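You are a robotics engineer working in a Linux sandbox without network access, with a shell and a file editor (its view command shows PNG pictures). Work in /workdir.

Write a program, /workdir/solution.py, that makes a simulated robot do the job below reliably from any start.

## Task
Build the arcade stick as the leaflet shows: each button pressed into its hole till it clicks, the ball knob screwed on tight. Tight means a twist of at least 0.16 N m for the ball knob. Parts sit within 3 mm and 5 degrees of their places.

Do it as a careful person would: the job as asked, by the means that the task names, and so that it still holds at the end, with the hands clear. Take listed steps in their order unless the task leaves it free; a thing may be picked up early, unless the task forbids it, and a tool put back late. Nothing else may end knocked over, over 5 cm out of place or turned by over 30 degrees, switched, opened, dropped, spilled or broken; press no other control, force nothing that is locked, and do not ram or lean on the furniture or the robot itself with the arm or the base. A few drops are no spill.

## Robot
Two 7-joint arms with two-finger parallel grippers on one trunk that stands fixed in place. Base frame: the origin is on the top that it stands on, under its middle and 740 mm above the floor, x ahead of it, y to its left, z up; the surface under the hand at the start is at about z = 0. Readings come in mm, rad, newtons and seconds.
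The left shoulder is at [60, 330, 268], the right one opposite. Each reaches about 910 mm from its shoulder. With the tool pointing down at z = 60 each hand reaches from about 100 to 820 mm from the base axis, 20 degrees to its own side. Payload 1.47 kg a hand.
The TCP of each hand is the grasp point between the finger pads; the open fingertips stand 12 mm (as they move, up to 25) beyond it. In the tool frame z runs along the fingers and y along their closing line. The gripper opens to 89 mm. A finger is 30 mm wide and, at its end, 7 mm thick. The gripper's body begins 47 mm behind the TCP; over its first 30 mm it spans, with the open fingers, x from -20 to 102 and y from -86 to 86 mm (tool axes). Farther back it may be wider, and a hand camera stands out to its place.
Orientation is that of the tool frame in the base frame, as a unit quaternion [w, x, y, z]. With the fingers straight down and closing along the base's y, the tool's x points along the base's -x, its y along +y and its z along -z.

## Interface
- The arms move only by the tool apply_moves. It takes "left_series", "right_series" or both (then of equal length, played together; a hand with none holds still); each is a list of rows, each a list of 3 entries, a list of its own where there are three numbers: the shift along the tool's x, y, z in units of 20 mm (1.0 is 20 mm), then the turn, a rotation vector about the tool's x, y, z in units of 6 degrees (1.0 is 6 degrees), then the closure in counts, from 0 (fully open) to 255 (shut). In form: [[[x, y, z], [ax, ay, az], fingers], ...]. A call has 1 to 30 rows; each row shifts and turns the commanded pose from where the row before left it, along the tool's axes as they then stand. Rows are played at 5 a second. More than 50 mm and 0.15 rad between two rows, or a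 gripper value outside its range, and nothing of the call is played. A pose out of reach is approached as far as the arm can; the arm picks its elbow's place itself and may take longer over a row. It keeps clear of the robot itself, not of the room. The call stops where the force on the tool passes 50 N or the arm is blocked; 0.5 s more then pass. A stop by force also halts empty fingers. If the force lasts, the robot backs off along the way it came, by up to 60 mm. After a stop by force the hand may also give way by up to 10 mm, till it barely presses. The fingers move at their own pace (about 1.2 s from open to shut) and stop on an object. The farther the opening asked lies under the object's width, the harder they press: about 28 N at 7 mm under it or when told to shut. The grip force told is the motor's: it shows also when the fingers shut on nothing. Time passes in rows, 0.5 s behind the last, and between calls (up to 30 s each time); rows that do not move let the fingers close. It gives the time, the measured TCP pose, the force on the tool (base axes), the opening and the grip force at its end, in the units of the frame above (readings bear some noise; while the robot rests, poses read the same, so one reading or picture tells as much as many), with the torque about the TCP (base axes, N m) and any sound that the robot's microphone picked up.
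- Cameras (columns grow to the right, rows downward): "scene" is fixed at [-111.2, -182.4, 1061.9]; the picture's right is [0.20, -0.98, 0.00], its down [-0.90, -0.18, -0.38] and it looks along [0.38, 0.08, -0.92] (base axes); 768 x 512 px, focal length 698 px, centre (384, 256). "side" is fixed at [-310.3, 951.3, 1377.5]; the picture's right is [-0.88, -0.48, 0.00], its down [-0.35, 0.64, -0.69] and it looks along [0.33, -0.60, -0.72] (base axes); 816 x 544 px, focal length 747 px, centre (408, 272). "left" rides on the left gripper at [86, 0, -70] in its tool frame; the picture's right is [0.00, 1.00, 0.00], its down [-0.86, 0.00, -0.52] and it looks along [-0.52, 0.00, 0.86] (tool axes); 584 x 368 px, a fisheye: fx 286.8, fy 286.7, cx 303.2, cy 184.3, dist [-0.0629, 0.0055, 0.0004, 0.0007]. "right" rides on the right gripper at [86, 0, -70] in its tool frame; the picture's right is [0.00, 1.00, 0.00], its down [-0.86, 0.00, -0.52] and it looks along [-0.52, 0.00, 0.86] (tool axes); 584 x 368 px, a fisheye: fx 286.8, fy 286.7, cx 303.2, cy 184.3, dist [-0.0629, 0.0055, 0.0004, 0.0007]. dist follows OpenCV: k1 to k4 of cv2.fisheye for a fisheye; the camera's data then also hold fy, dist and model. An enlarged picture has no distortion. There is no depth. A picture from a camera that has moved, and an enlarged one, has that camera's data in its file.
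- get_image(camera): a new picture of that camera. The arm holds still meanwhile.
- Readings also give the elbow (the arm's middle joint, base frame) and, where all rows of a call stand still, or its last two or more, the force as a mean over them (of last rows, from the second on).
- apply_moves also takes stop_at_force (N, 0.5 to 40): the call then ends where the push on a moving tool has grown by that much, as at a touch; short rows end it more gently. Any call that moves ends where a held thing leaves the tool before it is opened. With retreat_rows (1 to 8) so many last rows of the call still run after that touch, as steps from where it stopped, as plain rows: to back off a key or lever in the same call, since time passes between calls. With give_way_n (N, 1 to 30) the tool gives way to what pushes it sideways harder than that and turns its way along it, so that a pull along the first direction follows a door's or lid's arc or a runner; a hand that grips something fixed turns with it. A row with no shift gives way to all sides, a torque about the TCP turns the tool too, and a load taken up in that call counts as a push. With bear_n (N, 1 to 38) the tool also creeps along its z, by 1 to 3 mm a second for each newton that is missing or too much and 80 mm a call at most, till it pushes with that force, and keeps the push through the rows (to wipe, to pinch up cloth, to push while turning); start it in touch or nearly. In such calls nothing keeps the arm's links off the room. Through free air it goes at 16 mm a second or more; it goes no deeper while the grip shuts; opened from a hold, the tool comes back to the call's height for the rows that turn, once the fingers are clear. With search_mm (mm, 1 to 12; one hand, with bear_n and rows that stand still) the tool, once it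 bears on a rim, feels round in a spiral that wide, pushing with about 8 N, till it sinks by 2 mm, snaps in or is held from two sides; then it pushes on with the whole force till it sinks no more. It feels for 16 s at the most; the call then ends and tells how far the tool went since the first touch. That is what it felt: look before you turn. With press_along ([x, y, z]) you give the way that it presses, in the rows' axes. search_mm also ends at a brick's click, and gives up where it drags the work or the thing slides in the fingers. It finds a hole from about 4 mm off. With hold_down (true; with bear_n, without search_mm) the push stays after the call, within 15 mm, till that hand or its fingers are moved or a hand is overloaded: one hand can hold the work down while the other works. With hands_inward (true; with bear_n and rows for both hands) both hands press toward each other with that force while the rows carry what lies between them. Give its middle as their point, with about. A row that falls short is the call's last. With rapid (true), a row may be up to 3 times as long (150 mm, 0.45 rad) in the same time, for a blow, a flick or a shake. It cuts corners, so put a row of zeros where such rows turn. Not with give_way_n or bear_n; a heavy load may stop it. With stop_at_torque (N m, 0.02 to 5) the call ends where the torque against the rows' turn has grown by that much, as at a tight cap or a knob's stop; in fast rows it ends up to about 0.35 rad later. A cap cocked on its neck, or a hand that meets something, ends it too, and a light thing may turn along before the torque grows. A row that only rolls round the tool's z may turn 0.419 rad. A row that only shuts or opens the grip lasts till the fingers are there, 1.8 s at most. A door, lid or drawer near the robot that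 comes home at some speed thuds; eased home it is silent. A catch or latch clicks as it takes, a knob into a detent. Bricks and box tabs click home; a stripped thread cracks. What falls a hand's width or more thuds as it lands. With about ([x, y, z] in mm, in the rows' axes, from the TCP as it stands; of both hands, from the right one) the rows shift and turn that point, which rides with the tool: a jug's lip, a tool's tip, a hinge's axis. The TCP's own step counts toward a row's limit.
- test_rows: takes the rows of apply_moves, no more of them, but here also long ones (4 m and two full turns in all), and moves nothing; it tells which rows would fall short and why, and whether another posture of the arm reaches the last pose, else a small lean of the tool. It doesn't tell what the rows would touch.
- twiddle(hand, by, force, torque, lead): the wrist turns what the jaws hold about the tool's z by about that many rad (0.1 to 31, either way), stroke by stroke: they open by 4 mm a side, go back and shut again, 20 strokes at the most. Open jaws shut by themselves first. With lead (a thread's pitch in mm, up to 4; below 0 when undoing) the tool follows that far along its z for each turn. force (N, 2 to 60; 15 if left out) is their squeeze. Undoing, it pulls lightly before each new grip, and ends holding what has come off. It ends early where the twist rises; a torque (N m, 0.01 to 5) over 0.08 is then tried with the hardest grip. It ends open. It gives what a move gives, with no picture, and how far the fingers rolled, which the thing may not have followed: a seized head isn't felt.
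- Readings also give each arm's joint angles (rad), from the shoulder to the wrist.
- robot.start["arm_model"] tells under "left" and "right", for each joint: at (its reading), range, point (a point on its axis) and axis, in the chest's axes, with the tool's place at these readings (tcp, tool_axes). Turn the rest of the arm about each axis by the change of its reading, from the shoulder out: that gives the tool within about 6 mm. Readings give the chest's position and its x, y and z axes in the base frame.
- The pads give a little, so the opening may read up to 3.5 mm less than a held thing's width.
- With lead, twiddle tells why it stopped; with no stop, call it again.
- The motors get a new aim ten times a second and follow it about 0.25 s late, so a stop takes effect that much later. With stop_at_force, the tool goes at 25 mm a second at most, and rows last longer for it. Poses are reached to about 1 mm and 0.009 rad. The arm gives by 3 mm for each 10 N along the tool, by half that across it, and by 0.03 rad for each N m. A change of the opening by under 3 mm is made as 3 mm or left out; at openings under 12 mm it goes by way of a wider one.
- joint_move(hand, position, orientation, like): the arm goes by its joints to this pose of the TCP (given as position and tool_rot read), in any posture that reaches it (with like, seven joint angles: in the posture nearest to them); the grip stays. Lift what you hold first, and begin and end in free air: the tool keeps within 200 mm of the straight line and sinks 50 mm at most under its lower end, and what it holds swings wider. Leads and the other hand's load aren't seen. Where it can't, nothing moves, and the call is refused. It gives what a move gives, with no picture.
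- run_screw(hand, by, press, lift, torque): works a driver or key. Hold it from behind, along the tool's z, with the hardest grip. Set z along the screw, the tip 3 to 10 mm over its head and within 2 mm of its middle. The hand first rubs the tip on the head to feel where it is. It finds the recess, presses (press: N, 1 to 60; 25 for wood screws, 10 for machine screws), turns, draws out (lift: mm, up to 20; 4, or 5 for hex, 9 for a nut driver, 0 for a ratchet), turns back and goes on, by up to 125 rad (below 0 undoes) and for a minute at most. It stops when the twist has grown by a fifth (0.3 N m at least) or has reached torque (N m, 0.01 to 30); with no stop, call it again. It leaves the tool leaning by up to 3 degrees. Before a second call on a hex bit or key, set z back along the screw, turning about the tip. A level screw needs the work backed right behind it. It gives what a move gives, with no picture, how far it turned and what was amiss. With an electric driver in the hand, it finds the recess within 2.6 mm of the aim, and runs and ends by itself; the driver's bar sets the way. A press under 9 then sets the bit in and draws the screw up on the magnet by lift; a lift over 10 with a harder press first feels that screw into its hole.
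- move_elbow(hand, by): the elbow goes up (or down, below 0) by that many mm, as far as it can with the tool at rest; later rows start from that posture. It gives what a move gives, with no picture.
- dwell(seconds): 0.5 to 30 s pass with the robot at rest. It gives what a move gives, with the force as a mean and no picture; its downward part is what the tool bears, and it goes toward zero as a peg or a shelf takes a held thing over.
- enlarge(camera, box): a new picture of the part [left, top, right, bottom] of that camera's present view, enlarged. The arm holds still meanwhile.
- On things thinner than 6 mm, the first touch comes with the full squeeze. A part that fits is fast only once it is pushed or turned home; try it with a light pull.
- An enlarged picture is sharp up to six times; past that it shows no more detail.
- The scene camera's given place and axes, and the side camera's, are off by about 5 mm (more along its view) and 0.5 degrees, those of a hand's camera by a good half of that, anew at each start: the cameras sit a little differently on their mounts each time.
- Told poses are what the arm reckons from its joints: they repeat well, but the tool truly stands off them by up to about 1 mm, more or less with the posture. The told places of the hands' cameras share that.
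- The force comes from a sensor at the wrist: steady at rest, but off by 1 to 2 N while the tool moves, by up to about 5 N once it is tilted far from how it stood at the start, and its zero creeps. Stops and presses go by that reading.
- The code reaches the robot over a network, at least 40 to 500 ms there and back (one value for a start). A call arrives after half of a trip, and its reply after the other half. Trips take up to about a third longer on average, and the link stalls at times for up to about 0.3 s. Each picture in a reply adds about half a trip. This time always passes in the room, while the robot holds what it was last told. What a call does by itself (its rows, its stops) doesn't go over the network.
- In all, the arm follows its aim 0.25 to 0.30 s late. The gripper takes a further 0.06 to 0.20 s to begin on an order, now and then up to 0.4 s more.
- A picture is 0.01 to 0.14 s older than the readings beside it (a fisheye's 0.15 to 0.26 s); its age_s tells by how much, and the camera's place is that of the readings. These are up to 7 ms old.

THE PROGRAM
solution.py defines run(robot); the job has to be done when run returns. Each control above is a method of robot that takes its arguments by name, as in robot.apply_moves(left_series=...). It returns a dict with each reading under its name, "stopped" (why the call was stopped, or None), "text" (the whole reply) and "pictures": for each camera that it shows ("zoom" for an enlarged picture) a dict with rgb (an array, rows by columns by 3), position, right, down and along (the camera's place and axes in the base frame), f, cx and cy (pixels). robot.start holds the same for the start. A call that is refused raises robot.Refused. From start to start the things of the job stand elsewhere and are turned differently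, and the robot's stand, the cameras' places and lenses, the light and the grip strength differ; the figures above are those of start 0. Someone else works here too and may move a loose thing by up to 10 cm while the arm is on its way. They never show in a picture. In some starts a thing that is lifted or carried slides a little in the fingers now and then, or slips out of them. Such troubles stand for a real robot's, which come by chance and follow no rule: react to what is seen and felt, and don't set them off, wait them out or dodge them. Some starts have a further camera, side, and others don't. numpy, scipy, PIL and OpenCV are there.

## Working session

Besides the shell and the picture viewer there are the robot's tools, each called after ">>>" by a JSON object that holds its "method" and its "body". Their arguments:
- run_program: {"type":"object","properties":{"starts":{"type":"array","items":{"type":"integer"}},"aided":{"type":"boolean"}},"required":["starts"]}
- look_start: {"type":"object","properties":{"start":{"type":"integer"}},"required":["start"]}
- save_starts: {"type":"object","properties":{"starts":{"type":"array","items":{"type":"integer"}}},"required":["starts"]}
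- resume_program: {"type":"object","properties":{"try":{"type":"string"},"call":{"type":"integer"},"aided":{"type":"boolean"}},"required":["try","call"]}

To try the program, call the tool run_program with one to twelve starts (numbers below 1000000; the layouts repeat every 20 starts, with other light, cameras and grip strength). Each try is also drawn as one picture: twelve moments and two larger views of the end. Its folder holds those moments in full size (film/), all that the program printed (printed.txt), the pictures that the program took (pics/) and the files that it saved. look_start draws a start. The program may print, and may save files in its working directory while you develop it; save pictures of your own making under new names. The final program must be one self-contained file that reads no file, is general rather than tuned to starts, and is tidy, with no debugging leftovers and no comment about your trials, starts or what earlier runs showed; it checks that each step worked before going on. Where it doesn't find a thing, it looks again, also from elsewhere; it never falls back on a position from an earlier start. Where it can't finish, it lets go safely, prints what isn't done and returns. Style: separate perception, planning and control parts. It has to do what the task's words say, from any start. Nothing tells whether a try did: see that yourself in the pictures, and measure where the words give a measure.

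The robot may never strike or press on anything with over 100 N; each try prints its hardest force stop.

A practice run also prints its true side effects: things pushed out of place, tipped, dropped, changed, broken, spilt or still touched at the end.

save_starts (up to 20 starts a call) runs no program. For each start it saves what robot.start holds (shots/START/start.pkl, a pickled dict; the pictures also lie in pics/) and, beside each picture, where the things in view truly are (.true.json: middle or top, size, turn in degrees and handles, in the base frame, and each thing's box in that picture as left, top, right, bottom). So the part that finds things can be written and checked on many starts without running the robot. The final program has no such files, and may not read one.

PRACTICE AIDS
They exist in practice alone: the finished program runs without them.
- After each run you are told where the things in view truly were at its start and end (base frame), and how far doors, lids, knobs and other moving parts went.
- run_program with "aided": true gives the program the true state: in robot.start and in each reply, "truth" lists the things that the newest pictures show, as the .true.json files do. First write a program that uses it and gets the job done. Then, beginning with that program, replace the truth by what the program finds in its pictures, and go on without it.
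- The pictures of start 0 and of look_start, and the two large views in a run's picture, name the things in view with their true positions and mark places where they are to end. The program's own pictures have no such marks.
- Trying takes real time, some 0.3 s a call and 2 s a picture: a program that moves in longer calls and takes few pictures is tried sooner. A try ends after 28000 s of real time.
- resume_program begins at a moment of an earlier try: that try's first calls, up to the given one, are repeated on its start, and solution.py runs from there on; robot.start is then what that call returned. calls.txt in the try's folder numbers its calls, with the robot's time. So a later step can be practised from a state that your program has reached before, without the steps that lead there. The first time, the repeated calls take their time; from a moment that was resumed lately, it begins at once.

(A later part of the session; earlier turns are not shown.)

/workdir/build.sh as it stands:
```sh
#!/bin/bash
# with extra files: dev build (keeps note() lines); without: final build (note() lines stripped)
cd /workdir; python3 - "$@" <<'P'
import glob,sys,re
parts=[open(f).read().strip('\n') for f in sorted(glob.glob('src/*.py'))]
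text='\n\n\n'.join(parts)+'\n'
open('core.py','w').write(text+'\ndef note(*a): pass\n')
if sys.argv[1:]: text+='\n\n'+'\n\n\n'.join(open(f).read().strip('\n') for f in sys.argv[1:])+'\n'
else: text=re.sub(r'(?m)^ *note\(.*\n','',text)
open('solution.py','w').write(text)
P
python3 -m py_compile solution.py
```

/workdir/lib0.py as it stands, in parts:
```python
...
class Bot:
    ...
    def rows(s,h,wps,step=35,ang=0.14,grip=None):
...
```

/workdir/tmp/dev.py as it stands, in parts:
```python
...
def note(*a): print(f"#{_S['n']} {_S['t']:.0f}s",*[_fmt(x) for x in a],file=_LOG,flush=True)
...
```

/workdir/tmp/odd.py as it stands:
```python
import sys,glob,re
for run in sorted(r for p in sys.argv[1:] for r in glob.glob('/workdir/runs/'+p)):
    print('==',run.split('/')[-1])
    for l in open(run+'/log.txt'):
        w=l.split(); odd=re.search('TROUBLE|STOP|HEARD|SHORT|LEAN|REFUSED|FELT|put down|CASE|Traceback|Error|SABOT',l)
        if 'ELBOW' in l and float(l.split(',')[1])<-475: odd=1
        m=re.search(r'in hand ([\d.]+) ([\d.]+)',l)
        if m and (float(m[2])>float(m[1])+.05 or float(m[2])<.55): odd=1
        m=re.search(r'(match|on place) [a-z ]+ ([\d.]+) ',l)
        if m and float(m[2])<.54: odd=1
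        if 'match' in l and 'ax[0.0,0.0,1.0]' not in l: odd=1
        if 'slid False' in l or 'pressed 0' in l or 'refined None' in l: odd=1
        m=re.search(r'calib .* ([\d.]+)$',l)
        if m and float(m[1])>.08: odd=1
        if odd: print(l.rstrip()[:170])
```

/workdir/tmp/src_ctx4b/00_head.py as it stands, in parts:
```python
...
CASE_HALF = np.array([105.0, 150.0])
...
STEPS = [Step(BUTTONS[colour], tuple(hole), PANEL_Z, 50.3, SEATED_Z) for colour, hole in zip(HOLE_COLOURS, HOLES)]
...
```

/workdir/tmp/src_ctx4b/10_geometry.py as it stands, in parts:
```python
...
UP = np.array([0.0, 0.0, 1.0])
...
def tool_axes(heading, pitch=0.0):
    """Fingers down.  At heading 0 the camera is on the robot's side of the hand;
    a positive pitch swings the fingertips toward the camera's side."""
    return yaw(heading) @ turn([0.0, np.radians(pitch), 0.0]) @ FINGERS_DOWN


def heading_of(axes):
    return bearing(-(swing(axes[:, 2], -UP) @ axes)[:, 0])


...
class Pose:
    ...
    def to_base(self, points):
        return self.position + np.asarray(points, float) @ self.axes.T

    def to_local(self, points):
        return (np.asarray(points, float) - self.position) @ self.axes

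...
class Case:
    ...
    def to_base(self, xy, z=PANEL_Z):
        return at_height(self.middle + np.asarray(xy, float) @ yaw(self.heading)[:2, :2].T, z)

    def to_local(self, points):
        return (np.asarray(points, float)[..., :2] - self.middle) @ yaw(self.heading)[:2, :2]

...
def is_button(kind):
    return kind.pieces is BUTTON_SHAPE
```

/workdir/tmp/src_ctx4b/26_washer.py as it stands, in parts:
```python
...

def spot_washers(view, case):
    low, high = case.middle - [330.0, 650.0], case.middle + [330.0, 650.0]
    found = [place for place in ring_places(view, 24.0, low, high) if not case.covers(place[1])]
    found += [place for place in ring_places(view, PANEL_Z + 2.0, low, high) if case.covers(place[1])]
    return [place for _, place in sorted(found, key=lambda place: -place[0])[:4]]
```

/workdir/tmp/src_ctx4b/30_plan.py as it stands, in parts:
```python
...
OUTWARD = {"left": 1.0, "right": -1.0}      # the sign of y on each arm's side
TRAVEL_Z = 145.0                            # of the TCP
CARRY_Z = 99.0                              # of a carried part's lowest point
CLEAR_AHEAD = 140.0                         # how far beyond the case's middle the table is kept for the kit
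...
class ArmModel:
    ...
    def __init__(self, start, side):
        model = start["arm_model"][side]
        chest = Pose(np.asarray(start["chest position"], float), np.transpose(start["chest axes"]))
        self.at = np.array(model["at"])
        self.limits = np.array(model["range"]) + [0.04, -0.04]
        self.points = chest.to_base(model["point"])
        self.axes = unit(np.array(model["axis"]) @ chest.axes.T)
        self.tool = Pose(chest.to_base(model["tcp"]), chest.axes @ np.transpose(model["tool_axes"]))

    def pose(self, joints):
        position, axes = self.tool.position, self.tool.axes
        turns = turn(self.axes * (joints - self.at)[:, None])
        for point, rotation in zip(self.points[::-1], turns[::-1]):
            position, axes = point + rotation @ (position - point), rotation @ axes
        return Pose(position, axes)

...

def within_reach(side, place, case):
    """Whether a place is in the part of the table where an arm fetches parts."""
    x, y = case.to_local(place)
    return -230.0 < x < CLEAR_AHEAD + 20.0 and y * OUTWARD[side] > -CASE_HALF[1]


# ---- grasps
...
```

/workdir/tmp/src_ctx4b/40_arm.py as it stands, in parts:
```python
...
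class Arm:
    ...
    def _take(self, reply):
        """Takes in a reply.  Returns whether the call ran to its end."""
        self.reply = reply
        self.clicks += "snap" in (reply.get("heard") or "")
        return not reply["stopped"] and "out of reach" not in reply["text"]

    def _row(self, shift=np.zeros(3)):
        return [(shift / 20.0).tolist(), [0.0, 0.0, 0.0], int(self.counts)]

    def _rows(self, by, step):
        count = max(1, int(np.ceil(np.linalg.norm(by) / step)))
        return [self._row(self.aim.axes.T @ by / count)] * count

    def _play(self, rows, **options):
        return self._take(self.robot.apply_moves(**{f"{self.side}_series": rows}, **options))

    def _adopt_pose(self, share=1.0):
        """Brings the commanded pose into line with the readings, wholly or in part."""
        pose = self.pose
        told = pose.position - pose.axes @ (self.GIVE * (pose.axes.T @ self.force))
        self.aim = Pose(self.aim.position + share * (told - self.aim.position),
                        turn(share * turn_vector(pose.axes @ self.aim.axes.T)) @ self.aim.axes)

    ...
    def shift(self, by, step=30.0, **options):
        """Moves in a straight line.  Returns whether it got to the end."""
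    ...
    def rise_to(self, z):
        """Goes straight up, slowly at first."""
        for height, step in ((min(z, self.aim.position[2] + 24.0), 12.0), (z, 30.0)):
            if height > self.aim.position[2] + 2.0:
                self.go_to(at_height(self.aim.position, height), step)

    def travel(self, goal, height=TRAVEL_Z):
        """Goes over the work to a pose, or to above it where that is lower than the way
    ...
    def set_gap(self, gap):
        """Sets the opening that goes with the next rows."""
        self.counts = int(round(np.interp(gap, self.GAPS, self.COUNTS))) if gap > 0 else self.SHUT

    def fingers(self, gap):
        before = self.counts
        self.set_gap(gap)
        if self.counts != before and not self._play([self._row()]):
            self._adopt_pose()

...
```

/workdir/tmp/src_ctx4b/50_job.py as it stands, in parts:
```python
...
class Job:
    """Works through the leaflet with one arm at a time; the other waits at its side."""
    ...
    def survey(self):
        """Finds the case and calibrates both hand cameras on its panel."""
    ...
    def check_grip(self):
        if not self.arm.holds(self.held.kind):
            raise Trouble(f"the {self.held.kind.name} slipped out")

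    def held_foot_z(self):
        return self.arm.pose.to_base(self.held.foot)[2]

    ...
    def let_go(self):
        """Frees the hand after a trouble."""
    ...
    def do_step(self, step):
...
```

View /workdir/tmp/m1.png

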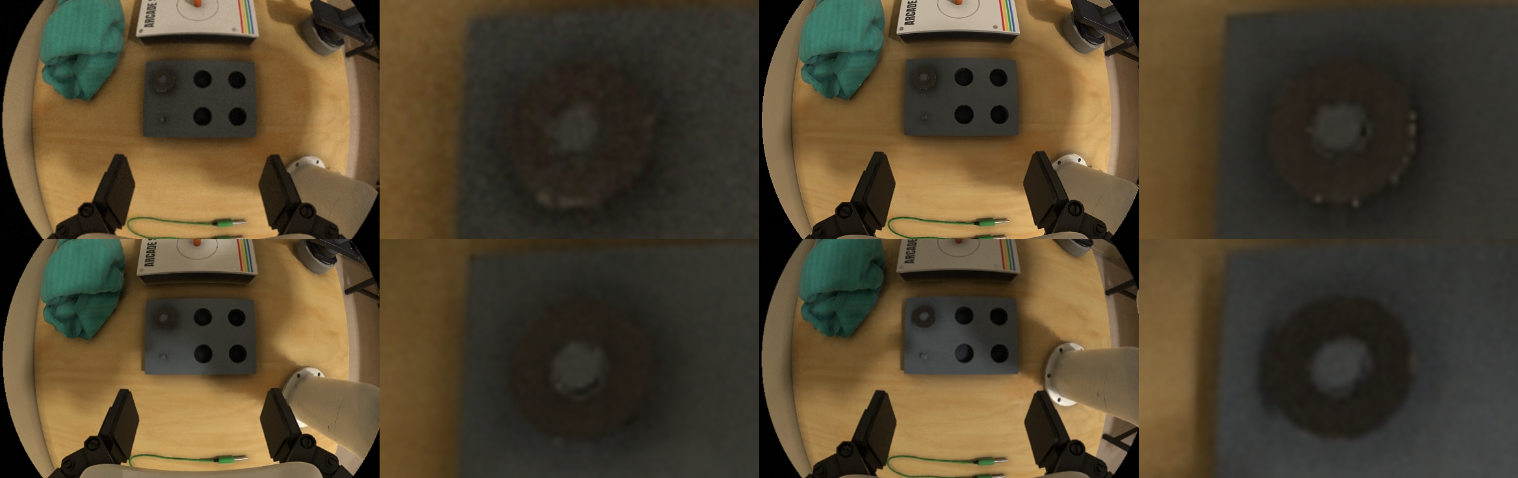

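```bash
cd /workdir; python3 - <<'E'
p='src/26_washer.py'; s=open(p).read()
s=s.replace("""def spot_washers(view, case):
""","""def behind_fingers(view, place):
    right, down, along = (place - view.origin) @ view.axes
    return down > 0.12 * along and abs(right) > 0.28 * along


def spot_washers(view, case):
""")
s=s.replace("""    return [place for _, place in sorted(found, key=lambda place: -place[0])[:4]]
""","""    return [place for _, place in sorted(found, key=lambda place: -place[0]) if not behind_fingers(view, place)][:5]
""")
open(p,'w').write(s.rstrip('\n')+'\n')
p='src/30_plan.py'; s=open(p).read()
s=s.replace('''def within_reach(side, place, case):
    """Whether a place is in the part of the table where an arm fetches parts."""
    x, y = case.to_local(place)
    return -230.0 < x < CLEAR_AHEAD + 20.0 and y * OUTWARD[side] > -CASE_HALF[1]
''','''def within_reach(side, place, case):
    """Whether a place is in the part of the table where an arm fetches parts."""
    x, y = case.to_local(place)
    from_shoulder = np.linalg.norm(place[:2] - SHOULDER * [1.0, OUTWARD[side]])
    return -230.0 < x < CLEAR_AHEAD + 20.0 and y * OUTWARD[side] > -CASE_HALF[1] and from_shoulder > 120.0
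''')
s=s.replace('''TRAVEL_Z = 145.0 ''','''SHOULDER = np.array([60.0, 330.0])          # the left one; the right one is opposite
TRAVEL_Z = 145.0 ''')
open(p,'w').write(s)
E
cat > tmp/sab.py <<'E'
import os as _os
_START=int(_os.getcwd().split('start')[-1].split('_')[0].split('/')[0]) if 'start' in _os.getcwd() else int(_hl.md5(str(_os.getpid()).encode()).hexdigest()[:6],16)
_rng=None; _hit=set()
_SAB=dict(kinds=('button','sleeve','washer'),stages='ABBBCD',salt=0,only=None)
def _where(kind,near):
    key=kind.name.split()[0] if 'button' in kind.name else kind.name
    T=[t for t in _S['truth'].get('T',[]) if key in t[0] and 'holder' not in t[0]]
    return [(t[1],t[2]) for t in T]
def _drop(job,by=np.zeros(3)):
    arm=job.arm; g=arm.gap; n=max(1,int(np.ceil(np.linalg.norm(by)/25))); rows=arm._rows(by,25.0)
    arm.set_gap(g+6); rows=rows[:-2]+[arm._row(arm.aim.axes.T@by/n)]*min(2,n)+[arm._row()]*3
    arm._play(rows); arm._adopt_pose(); arm.fingers(0.0); arm._take(arm.robot.dwell(seconds=2.0))
_aim=Job.aim_at
def _aim_at(job,step):
    global _rng
    i=STEPS.index(step)
    if i in _hit or not any(k in step.kind.name for k in _SAB['kinds']): return _aim(job,step)
    _hit.add(i); arm=job.arm
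    if _rng is None: _rng=np.random.default_rng(int(abs(job.arms['left'].lens['position'][0])*100)+_SAB['salt'])
    stage=_rng.choice(list(_SAB['stages'])); f=_rng.uniform(.1,.9); pitch=_rng.choice([0,0,10,-10,20])
    if stage in 'AB':
        arm.rise_to(CARRY_Z+45)
        if pitch: arm.travel(Pose(arm.aim.position,tool_axes(heading_of(arm.aim.axes),pitch)))
        by=(job.case.to_base(step.place)-arm.aim.position)*[1,1,0]*(f if stage=='B' else 0)
        _drop(job,by)
    else:
        _aim(job,step)
        if stage=='D': arm.shift(-UP*f*(job.held_foot_z()-step.rim_z))
        arm.shift(np.append(_rng.normal(0,2,2),0)); _drop(job)
    arm._take(arm.robot.get_image(camera='scene'))
    note('SABOTAGE',step.kind.name,stage,f,pitch,'tcp',job.case.to_local(arm.pose.position),'now',[(job.case.to_local(np.array(c)),c[2],t) for c,t in _where(step.kind,None)])
    job.check_grip()
Job.aim_at=_aim_at
_do=Job.do_step
def _do_step(job,step):
    try: _do(job,step)
    except Trouble as t:
        note('GAVE UP',step.kind.name,str(t)); print('gave up',step.kind.name,t); job.let_go(); job.done.append(step)
        if not is_button(step.kind): raise
Job.do_step=_do_step
def _build(job):
    job.survey()
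    for step in STEPS:
        if _SAB['only'] is None or any(k in step.kind.name for k in _SAB['only']): job.do_step(step)
Job.build=_build
E
echo "_SAB.update(only=('button','sleeve','washer'))" > tmp/s1.py; ./build.sh tmp/dev.py tmp/sab.py tmp/s1.py
```

```text
(no output)
```

>>> {"method": "run_program", "body": {"starts": [15,0,5,9], "aided": true}}

```text
start 15: the program ran to its end; ended at 93 s after 73 calls; force stops 0; side effects: none; picture: runs/022_start15/film.png
truly, at the start (base frame, mm): shaft sleeve middle [337.0, 396.0, 33.0], turned -90.0 degrees; dust washer middle [337.0, 332.0, 29.0], turned -90.0 degrees; green arcade button middle [215.0, 391.0, 20.0], turned -90.0 degrees; red arcade button middle [215.0, 329.0, 20.0], turned -90.0 degrees; yellow arcade button middle [273.0, 391.0, 20.0], turned -90.0 degrees; blue arcade button middle [273.0, 329.0, 20.0], turned -90.0 degrees; yellow arcade button middle [223.0, -101.0, 20.0], turned -91.0 degrees; blue arcade button middle [230.0, -271.0, 16.0], turned -22.0 degrees; red arcade button middle [281.0, -102.0, 20.0], turned -91.0 degrees; green arcade button middle [290.0, -251.0, 16.0], turned -158.0 degrees; ball knob middle [345.0, -134.0, 37.0], turned -91.0 degrees; sleeve holder middle [277.0, 360.0, 16.0], turned -90.0 degrees; teal t-shirt middle [530.0, 234.0, 46.0], its own corners (two of the hem, then the upper outer ends) [[629.0, 191.0, 2.0], [597.0, 210.0, 2.0], [627.0, 273.0, 31.0], [626.0, 260.0, 4.0]], the middle of its top edge [472.0, 255.0, 79.0], 13% lying open; arcade stick case middle [282.0, 110.0, 45.0], turned -90.0 degrees; green lead middle [344.0, 620.0, 3.0]; green jack plug middle [217.0, 598.0, 7.0], turned -101.0 degrees
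truly, at the end (base frame, mm): shaft sleeve middle [337.0, 396.0, 33.0], turned -90.0 degrees; dust washer middle [337.0, 332.0, 29.0], turned -90.0 degrees; green arcade button middle [215.0, 391.0, 20.0], turned -90.0 degrees; red arcade button middle [215.0, 329.0, 20.0], turned -90.0 degrees; yellow arcade button middle [273.0, 391.0, 20.0], turned -90.0 degrees; blue arcade button middle [273.0, 329.0, 20.0], turned -90.0 degrees; yellow arcade button middle [223.0, -101.0, 20.0], turned -91.0 degrees; blue arcade button middle [230.0, -271.0, 16.0], turned -22.0 degrees; red arcade button middle [257.0, 110.0, 58.0], turned -99.0 degrees; green arcade button middle [290.0, -251.0, 16.0], turned -158.0 degrees; ball knob middle [345.0, -134.0, 37.0], turned -91.0 degrees; arcade stick case middle [282.0, 110.0, 45.0], turned -90.0 degrees; sleeve holder middle [277.0, 360.0, 16.0], turned -90.0 degrees; ball holder middle [285.0, -133.0, 14.0], turned -91.0 degrees; teal t-shirt middle [530.0, 234.0, 46.0], its own corners (two of the hem, then the upper outer ends) [[629.0, 191.0, 2.0], [597.0, 210.0, 2.0], [627.0, 273.0, 31.0], [626.0, 260.0, 4.0]], the middle of its top edge [472.0, 255.0, 79.0], 13% lying open; green jack plug middle [217.0, 598.0, 7.0], turned -101.0 degrees
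CRASH

start 0: the program ran to its end; ended at 100 s after 69 calls; force stops 0; side effects: none; picture: runs/022_start0/film.png
truly, at the start (base frame, mm): shaft sleeve middle [337.0, 196.0, 33.0], turned -90.0 degrees; dust washer middle [337.0, 132.0, 29.0], turned -90.0 degrees; green arcade button middle [215.0, 191.0, 20.0], turned -90.0 degrees; red arcade button middle [215.0, 129.0, 20.0], turned -90.0 degrees; yellow arcade button middle [238.0, 247.0, 16.0], turned -34.0 degrees; blue arcade button middle [273.0, 129.0, 20.0], turned -90.0 degrees; yellow arcade button middle [215.0, -309.0, 20.0], turned -90.0 degrees; blue arcade button middle [284.0, -464.0, 16.0], turned 23.0 degrees; red arcade button middle [273.0, -309.0, 20.0], turned -90.0 degrees; green arcade button middle [226.0, -421.0, 16.0], turned 84.0 degrees; ball knob middle [337.0, -340.0, 37.0], turned -90.0 degrees; arcade stick leaflet middle [517.0, -357.0, 133.0], turned -91.0 degrees; teal t-shirt middle [530.0, 34.0, 46.0], its own corners (two of the hem, then the upper outer ends) [[629.0, -9.0, 2.0], [597.0, 10.0, 2.0], [627.0, 73.0, 31.0], [626.0, 60.0, 4.0]], the middle of its top edge [472.0, 55.0, 79.0], 13% lying open; sleeve holder middle [277.0, 160.0, 16.0], turned -90.0 degrees; ball holder middle [277.0, -340.0, 14.0], turned -90.0 degrees; arcade stick case middle [282.0, -90.0, 45.0], turned -90.0 degrees
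truly, at the end (base frame, mm): shaft sleeve middle [337.0, 196.0, 33.0], turned -90.0 degrees; dust washer middle [337.0, 132.0, 29.0], turned -90.0 degrees; green arcade button middle [215.0, 191.0, 20.0], turned -90.0 degrees; red arcade button middle [215.0, 129.0, 20.0], turned -90.0 degrees; yellow arcade button middle [238.0, 247.0, 16.0], turned -34.0 degrees; blue arcade button middle [273.0, 129.0, 20.0], turned -90.0 degrees; yellow arcade button middle [215.0, -309.0, 20.0], turned -90.0 degrees; blue arcade button middle [284.0, -464.0, 16.0], turned 23.0 degrees; red arcade button middle [257.0, -92.0, 58.0], turned -55.0 degrees; green arcade button middle [226.0, -421.0, 16.0], turned 84.0 degrees; ball knob middle [337.0, -340.0, 37.0], turned -90.0 degrees; arcade stick case middle [282.0, -90.0, 45.0], turned -90.0 degrees; green lead middle [344.0, 420.0, 3.0]; green jack plug middle [217.0, 398.0, 7.0], turned -101.0 degrees; green jack plug middle [217.0, 442.0, 7.0], turned -111.0 degrees; yellow lead middle [344.0, 490.0, 3.0]
CRASH

start 5: the program ran to its end; ended at 95 s after 74 calls; force stops 0; side effects: none; picture: runs/022_start5/film.png
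truly, at the start (base frame, mm): shaft sleeve middle [337.0, 296.0, 33.0], turned -90.0 degrees; dust washer middle [337.0, 232.0, 29.0], turned -90.0 degrees; green arcade button middle [215.0, 291.0, 20.0], turned -90.0 degrees; red arcade button middle [215.0, 229.0, 20.0], turned -90.0 degrees; yellow arcade button middle [273.0, 291.0, 20.0], turned -90.0 degrees; blue arcade button middle [273.0, 229.0, 20.0], turned -90.0 degrees; yellow arcade button middle [232.0, -202.0, 20.0], turned -89.0 degrees; blue arcade button middle [256.0, -353.0, 16.0], turned 155.0 degrees; red arcade button middle [290.0, -201.0, 20.0], turned -89.0 degrees; green arcade button middle [291.0, -263.0, 20.0], turned -89.0 degrees; ball knob middle [355.0, -231.0, 37.0], turned -89.0 degrees; arcade stick leaflet middle [556.0, -211.0, 133.0], turned -101.0 degrees; teal t-shirt middle [530.0, 134.0, 46.0], its own corners (two of the hem, then the upper outer ends) [[629.0, 91.0, 2.0], [597.0, 110.0, 2.0], [627.0, 173.0, 31.0], [626.0, 160.0, 4.0]], the middle of its top edge [472.0, 155.0, 79.0], 13% lying open; sleeve holder middle [277.0, 260.0, 16.0], turned -90.0 degrees; arcade stick case middle [282.0, 10.0, 45.0], turned -90.0 degrees; ball holder middle [295.0, -232.0, 14.0], turned -89.0 degrees
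truly, at the end (base frame, mm): shaft sleeve middle [337.0, 296.0, 33.0], turned -90.0 degrees; dust washer middle [337.0, 232.0, 29.0], turned -90.0 degrees; green arcade button middle [215.0, 291.0, 20.0], turned -90.0 degrees; red arcade button middle [215.0, 229.0, 20.0], turned -90.0 degrees; yellow arcade button middle [273.0, 291.0, 20.0], turned -90.0 degrees; blue arcade button middle [273.0, 229.0, 20.0], turned -90.0 degrees; yellow arcade button middle [232.0, -202.0, 20.0], turned -89.0 degrees; blue arcade button middle [256.0, -353.0, 16.0], turned 155.0 degrees; red arcade button middle [258.0, 10.0, 45.0], turned -83.0 degrees; green arcade button middle [291.0, -263.0, 20.0], turned -89.0 degrees; ball knob middle [355.0, -231.0, 37.0], turned -89.0 degrees; arcade stick case middle [282.0, 10.0, 45.0], turned -90.0 degrees; ball holder middle [295.0, -232.0, 14.0], turned -89.0 degrees; sleeve holder middle [277.0, 260.0, 16.0], turned -90.0 degrees; green jack plug middle [217.0, 498.0, 7.0], turned -101.0 degrees; green lead middle [344.0, 520.0, 3.0]
CRASH

start 9: the program ran to its end; ended at 107 s after 73 calls; force stops 0; side effects: none; picture: runs/022_start9/film.png
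truly, at the start (base frame, mm): shaft sleeve middle [337.0, 246.0, 33.0], turned -90.0 degrees; dust washer middle [337.0, 182.0, 29.0], turned -90.0 degrees; green arcade button middle [215.0, 241.0, 20.0], turned -90.0 degrees; red arcade button middle [215.0, 179.0, 20.0], turned -90.0 degrees; yellow arcade button middle [273.0, 241.0, 20.0], turned -90.0 degrees; blue arcade button middle [232.0, 295.0, 16.0], turned -120.0 degrees; yellow arcade button middle [223.0, -250.0, 20.0], turned -91.0 degrees; blue arcade button middle [256.0, -376.0, 16.0], turned -6.0 degrees; red arcade button middle [281.0, -250.0, 20.0], turned -91.0 degrees; green arcade button middle [281.0, -312.0, 20.0], turned -91.0 degrees; ball knob middle [345.0, -282.0, 37.0], turned -91.0 degrees; arcade stick leaflet middle [558.0, -306.0, 133.0], turned -96.0 degrees; ball holder middle [285.0, -281.0, 14.0], turned -91.0 degrees; teal t-shirt middle [530.0, 84.0, 46.0], its own corners (two of the hem, then the upper outer ends) [[629.0, 41.0, 2.0], [597.0, 60.0, 2.0], [627.0, 123.0, 31.0], [626.0, 110.0, 4.0]], the middle of its top edge [472.0, 105.0, 79.0], 13% lying open; arcade stick case middle [282.0, -40.0, 45.0], turned -90.0 degrees; sleeve holder middle [277.0, 210.0, 16.0], turned -90.0 degrees
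truly, at the end (base frame, mm): shaft sleeve middle [337.0, 246.0, 33.0], turned -90.0 degrees; dust washer middle [337.0, 182.0, 29.0], turned -90.0 degrees; green arcade button middle [215.0, 241.0, 20.0], turned -90.0 degrees; red arcade button middle [215.0, 179.0, 20.0], turned -90.0 degrees; yellow arcade button middle [273.0, 241.0, 20.0], turned -90.0 degrees; blue arcade button middle [232.0, 295.0, 16.0], turned -120.0 degrees; yellow arcade button middle [223.0, -250.0, 20.0], turned -90.0 degrees; blue arcade button middle [256.0, -376.0, 16.0], turned -6.0 degrees; red arcade button middle [261.0, -38.0, 60.0], turned -76.0 degrees; green arcade button middle [280.0, -312.0, 20.0], turned -90.0 degrees; ball knob middle [344.0, -282.0, 37.0], turned -90.0 degrees; arcade stick case middle [282.0, -40.0, 45.0], turned -90.0 degrees; green jack plug middle [217.0, 448.0, 7.0], turned -101.0 degrees; ball holder middle [285.0, -281.0, 14.0], turned -90.0 degrees; green jack plug middle [217.0, 492.0, 7.0], turned -111.0 degrees; sleeve holder middle [277.0, 210.0, 16.0], turned -90.0 degrees
CRASH
```

```bash
cd /workdir; for s in 15 0; do tail -14 runs/022_start$s/log.txt | cut -c1-200; done
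```

```text
  File "solution.py", line 1458, in enter
    self.aim_at(step)
    ~~~~~~~~~~~^^^^^^
  File "solution.py", line 1656, in _aim_at
    note('SABOTAGE',step.kind.name,stage,f,pitch,'tcp',job.case.to_local(arm.pose.position),'now',[(job.case.to_local(np.array(c)),c[2],t) for c,t in _where(step.kind,None)])
                                                                         ^^^^^^^^
  File "solution.py", line 1080, in pose
    return Pose(self.reading("position"),
                ~~~~~~~~~~~~^^^^^^^^^^^^
  File "solution.py", line 1076, in reading
    return np.asarray(self.reply[f"{self.side}_{name}"], float)
                      ~~~~~~~~~~^^^^^^^^^^^^^^^^^^^^^^^
KeyError: 'right_position'

  File "solution.py", line 1458, in enter
    self.aim_at(step)
    ~~~~~~~~~~~^^^^^^
  File "solution.py", line 1656, in _aim_at
    note('SABOTAGE',step.kind.name,stage,f,pitch,'tcp',job.case.to_local(arm.pose.position),'now',[(job.case.to_local(np.array(c)),c[2],t) for c,t in _where(step.kind,None)])
                                                                         ^^^^^^^^
  File "solution.py", line 1080, in pose
    return Pose(self.reading("position"),
                ~~~~~~~~~~~~^^^^^^^^^^^^
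  File "solution.py", line 1076, in reading
    return np.asarray(self.reply[f"{self.side}_{name}"], float)
                      ~~~~~~~~~~^^^^^^^^^^^^^^^^^^^^^^^
KeyError: 'right_position'
```

```bash
cd /workdir; sed -i "s/    arm._take(arm.robot.get_image(camera='scene'))/    arm.robot.get_image(camera='scene')/" tmp/sab.py; ./build.sh tmp/dev.py tmp/sab.py tmp/s1.py
```

```text
(no output)
```

>>> {"method": "run_program", "body": {"starts": [15,0,5], "aided": true}}

```text
start 15: the program ran to its end; ended at 1790 s after 1387 calls; force stops 0; side effects: pressed on wally- with the arm or base; picture: runs/023_start15/film.png
truly, at the start (base frame, mm): shaft sleeve middle [337.0, 396.0, 33.0], turned -90.0 degrees; dust washer middle [337.0, 332.0, 29.0], turned -90.0 degrees; green arcade button middle [215.0, 391.0, 20.0], turned -90.0 degrees; red arcade button middle [215.0, 329.0, 20.0], turned -90.0 degrees; yellow arcade button middle [273.0, 391.0, 20.0], turned -90.0 degrees; blue arcade button middle [273.0, 329.0, 20.0], turned -90.0 degrees; yellow arcade button middle [223.0, -101.0, 20.0], turned -91.0 degrees; blue arcade button middle [230.0, -271.0, 16.0], turned -22.0 degrees; red arcade button middle [281.0, -102.0, 20.0], turned -91.0 degrees; green arcade button middle [290.0, -251.0, 16.0], turned -158.0 degrees; ball knob middle [345.0, -134.0, 37.0], turned -91.0 degrees; sleeve holder middle [277.0, 360.0, 16.0], turned -90.0 degrees; teal t-shirt middle [530.0, 234.0, 46.0], its own corners (two of the hem, then the upper outer ends) [[629.0, 191.0, 2.0], [597.0, 210.0, 2.0], [627.0, 273.0, 31.0], [626.0, 260.0, 4.0]], the middle of its top edge [472.0, 255.0, 79.0], 13% lying open; arcade stick case middle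 [282.0, 110.0, 45.0], turned -90.0 degrees; green lead middle [344.0, 620.0, 3.0]; green jack plug middle [217.0, 598.0, 7.0], turned -101.0 degrees
truly, at the end (base frame, mm): shaft sleeve middle [300.0, 270.0, 7.0], turned 97.0 degrees; dust washer middle [337.0, 332.0, 29.0], turned -90.0 degrees; green arcade button middle [223.0, 124.0, 68.0], turned -45.0 degrees; red arcade button middle [297.0, 110.0, 44.0], turned 100.0 degrees; yellow arcade button middle [272.0, 73.0, 44.0], turned -90.0 degrees; blue arcade button middle [273.0, 329.0, 20.0], turned -90.0 degrees; yellow arcade button middle [311.0, 74.0, 58.0], turned -105.0 degrees; blue arcade button middle [182.0, -247.0, 16.0], turned -21.0 degrees; red arcade button middle [257.0, 110.0, 58.0], turned -43.0 degrees; green arcade button middle [272.0, 34.0, 44.0], turned 36.0 degrees; ball knob middle [345.0, -134.0, 37.0], turned -91.0 degrees; sleeve holder middle [277.0, 360.0, 16.0], turned -90.0 degrees; blue lead middle [344.0, -495.0, 3.0]; blue jack plug middle [217.0, -473.0, 7.0], turned 94.0 degrees; blue jack plug middle [217.0, -517.0, 7.0], turned -94.0 degrees; green jack plug middle [217.0, 598.0, 7.0], turned -101.0 degrees
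gave up red button the red button can't be put down
gave up yellow button the fingers have no room round the yellow button
gave up green button the fingers have no room round the green button
gave up blue button the arm was stopped on its way
gave up blue button the arm was stopped on its way
gave up shaft sleeve the fingers have no room round the shaft sleeve
Stopped: the fingers have no room round the shaft sleeve
Not done: dust washer, ball knob

start 0: the program ran to its end; ended at 2294 s after 1556 calls; force stops 0; side effects: none; picture: runs/023_start0/film.png
truly, at the start (base frame, mm): shaft sleeve middle [337.0, 196.0, 33.0], turned -90.0 degrees; dust washer middle [337.0, 132.0, 29.0], turned -90.0 degrees; green arcade button middle [215.0, 191.0, 20.0], turned -90.0 degrees; red arcade button middle [215.0, 129.0, 20.0], turned -90.0 degrees; yellow arcade button middle [238.0, 247.0, 16.0], turned -34.0 degrees; blue arcade button middle [273.0, 129.0, 20.0], turned -90.0 degrees; yellow arcade button middle [215.0, -309.0, 20.0], turned -90.0 degrees; blue arcade button middle [284.0, -464.0, 16.0], turned 23.0 degrees; red arcade button middle [273.0, -309.0, 20.0], turned -90.0 degrees; green arcade button middle [226.0, -421.0, 16.0], turned 84.0 degrees; ball knob middle [337.0, -340.0, 37.0], turned -90.0 degrees; arcade stick leaflet middle [517.0, -357.0, 133.0], turned -91.0 degrees; teal t-shirt middle [530.0, 34.0, 46.0], its own corners (two of the hem, then the upper outer ends) [[629.0, -9.0, 2.0], [597.0, 10.0, 2.0], [627.0, 73.0, 31.0], [626.0, 60.0, 4.0]], the middle of its top edge [472.0, 55.0, 79.0], 13% lying open; sleeve holder middle [277.0, 160.0, 16.0], turned -90.0 degrees; ball holder middle [277.0,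 -340.0, 14.0], turned -90.0 degrees; arcade stick case middle [282.0, -90.0, 45.0], turned -90.0 degrees
truly, at the end (base frame, mm): shaft sleeve middle [282.0, -2.0, 65.0], turned -87.0 degrees; dust washer middle [316.0, 45.0, 53.0], turned -92.0 degrees; green arcade button middle [268.0, -60.0, 68.0], turned -125.0 degrees; red arcade button middle [297.0, -90.0, 44.0], turned -93.0 degrees; yellow arcade button middle [272.0, -127.0, 44.0], turned 135.0 degrees; blue arcade button middle [265.0, -205.0, 44.0], turned -131.0 degrees; yellow arcade button middle [311.0, -127.0, 44.0], turned -166.0 degrees; blue arcade button middle [374.0, -425.0, 16.0], turned -177.0 degrees; red arcade button middle [257.0, -91.0, 59.0], turned -59.0 degrees; green arcade button middle [269.0, -163.0, 60.0], turned 166.0 degrees; ball knob middle [337.0, -340.0, 37.0], turned -90.0 degrees; green lead middle [344.0, 420.0, 3.0]; ball holder middle [277.0, -340.0, 14.0], turned -90.0 degrees; green jack plug middle [217.0, 398.0, 7.0], turned -101.0 degrees; green jack plug middle [217.0, 442.0, 7.0], turned -111.0 degrees; arcade stick leaflet middle [517.0, -357.0, 133.0], turned -91.0 degrees
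gave up red button the red button can't be put down
gave up green button the fingers have no room round the green button
gave up green button the fingers have no room round the green button
gave up blue button the fingers have no room round the blue button
gave up dust washer the fingers missed the dust washer
Stopped: the fingers missed the dust washer
Not done: ball knob

start 5: the program ran to its end; ended at 3085 s after 2321 calls; force stops 0; side effects: none; picture: runs/023_start5/film.png
truly, at the start (base frame, mm): shaft sleeve middle [337.0, 296.0, 33.0], turned -90.0 degrees; dust washer middle [337.0, 232.0, 29.0], turned -90.0 degrees; green arcade button middle [215.0, 291.0, 20.0], turned -90.0 degrees; red arcade button middle [215.0, 229.0, 20.0], turned -90.0 degrees; yellow arcade button middle [273.0, 291.0, 20.0], turned -90.0 degrees; blue arcade button middle [273.0, 229.0, 20.0], turned -90.0 degrees; yellow arcade button middle [232.0, -202.0, 20.0], turned -89.0 degrees; blue arcade button middle [256.0, -353.0, 16.0], turned 155.0 degrees; red arcade button middle [290.0, -201.0, 20.0], turned -89.0 degrees; green arcade button middle [291.0, -263.0, 20.0], turned -89.0 degrees; ball knob middle [355.0, -231.0, 37.0], turned -89.0 degrees; arcade stick leaflet middle [556.0, -211.0, 133.0], turned -101.0 degrees; teal t-shirt middle [530.0, 134.0, 46.0], its own corners (two of the hem, then the upper outer ends) [[629.0, 91.0, 2.0], [597.0, 110.0, 2.0], [627.0, 173.0, 31.0], [626.0, 160.0, 4.0]], the middle of its top edge [472.0, 155.0, 79.0], 13% lying open; sleeve holder middle [277.0, 260.0, 16.0], turned -90.0 degrees; arcade stick case middle [282.0, 10.0, 45.0], turned -90.0 degrees; ball holder middle [295.0, -232.0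, 14.0], turned -89.0 degrees
truly, at the end (base frame, mm): shaft sleeve middle [282.0, 98.0, 65.0], turned 48.0 degrees; dust washer middle [333.0, 236.0, 30.0], turned -83.0 degrees; green arcade button middle [272.0, -66.0, 44.0], turned -120.0 degrees; red arcade button middle [297.0, 10.0, 44.0], turned -45.0 degrees; yellow arcade button middle [328.0, 177.0, 16.0], turned 57.0 degrees; blue arcade button middle [304.0, -107.0, 58.0], turned -78.0 degrees; yellow arcade button middle [272.0, -27.0, 44.0], turned 80.0 degrees; blue arcade button middle [267.0, -107.0, 58.0], turned -161.0 degrees; red arcade button middle [258.0, 10.0, 44.0], turned 153.0 degrees; green arcade button middle [313.0, -68.0, 60.0], turned -89.0 degrees; ball knob middle [355.0, -231.0, 37.0], turned -89.0 degrees; green jack plug middle [217.0, 498.0, 7.0], turned -101.0 degrees; green lead middle [344.0, 520.0, 3.0]; sleeve holder middle [277.0, 260.0, 16.0], turned -90.0 degrees; green jack plug middle [217.0, 542.0, 7.0], turned -111.0 degrees; ball holder middle [295.0, -232.0, 14.0], turned -89.0 degrees
gave up yellow button no loose yellow button was found
gave up green button the fingers have no room round the green button
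gave up blue button the fingers have no room round the blue button
gave up blue button the fingers have no room round the blue button
gave up dust washer the fingers have no room round the dust washer
Stopped: the fingers have no room round the dust washer
Not done: ball knob
```

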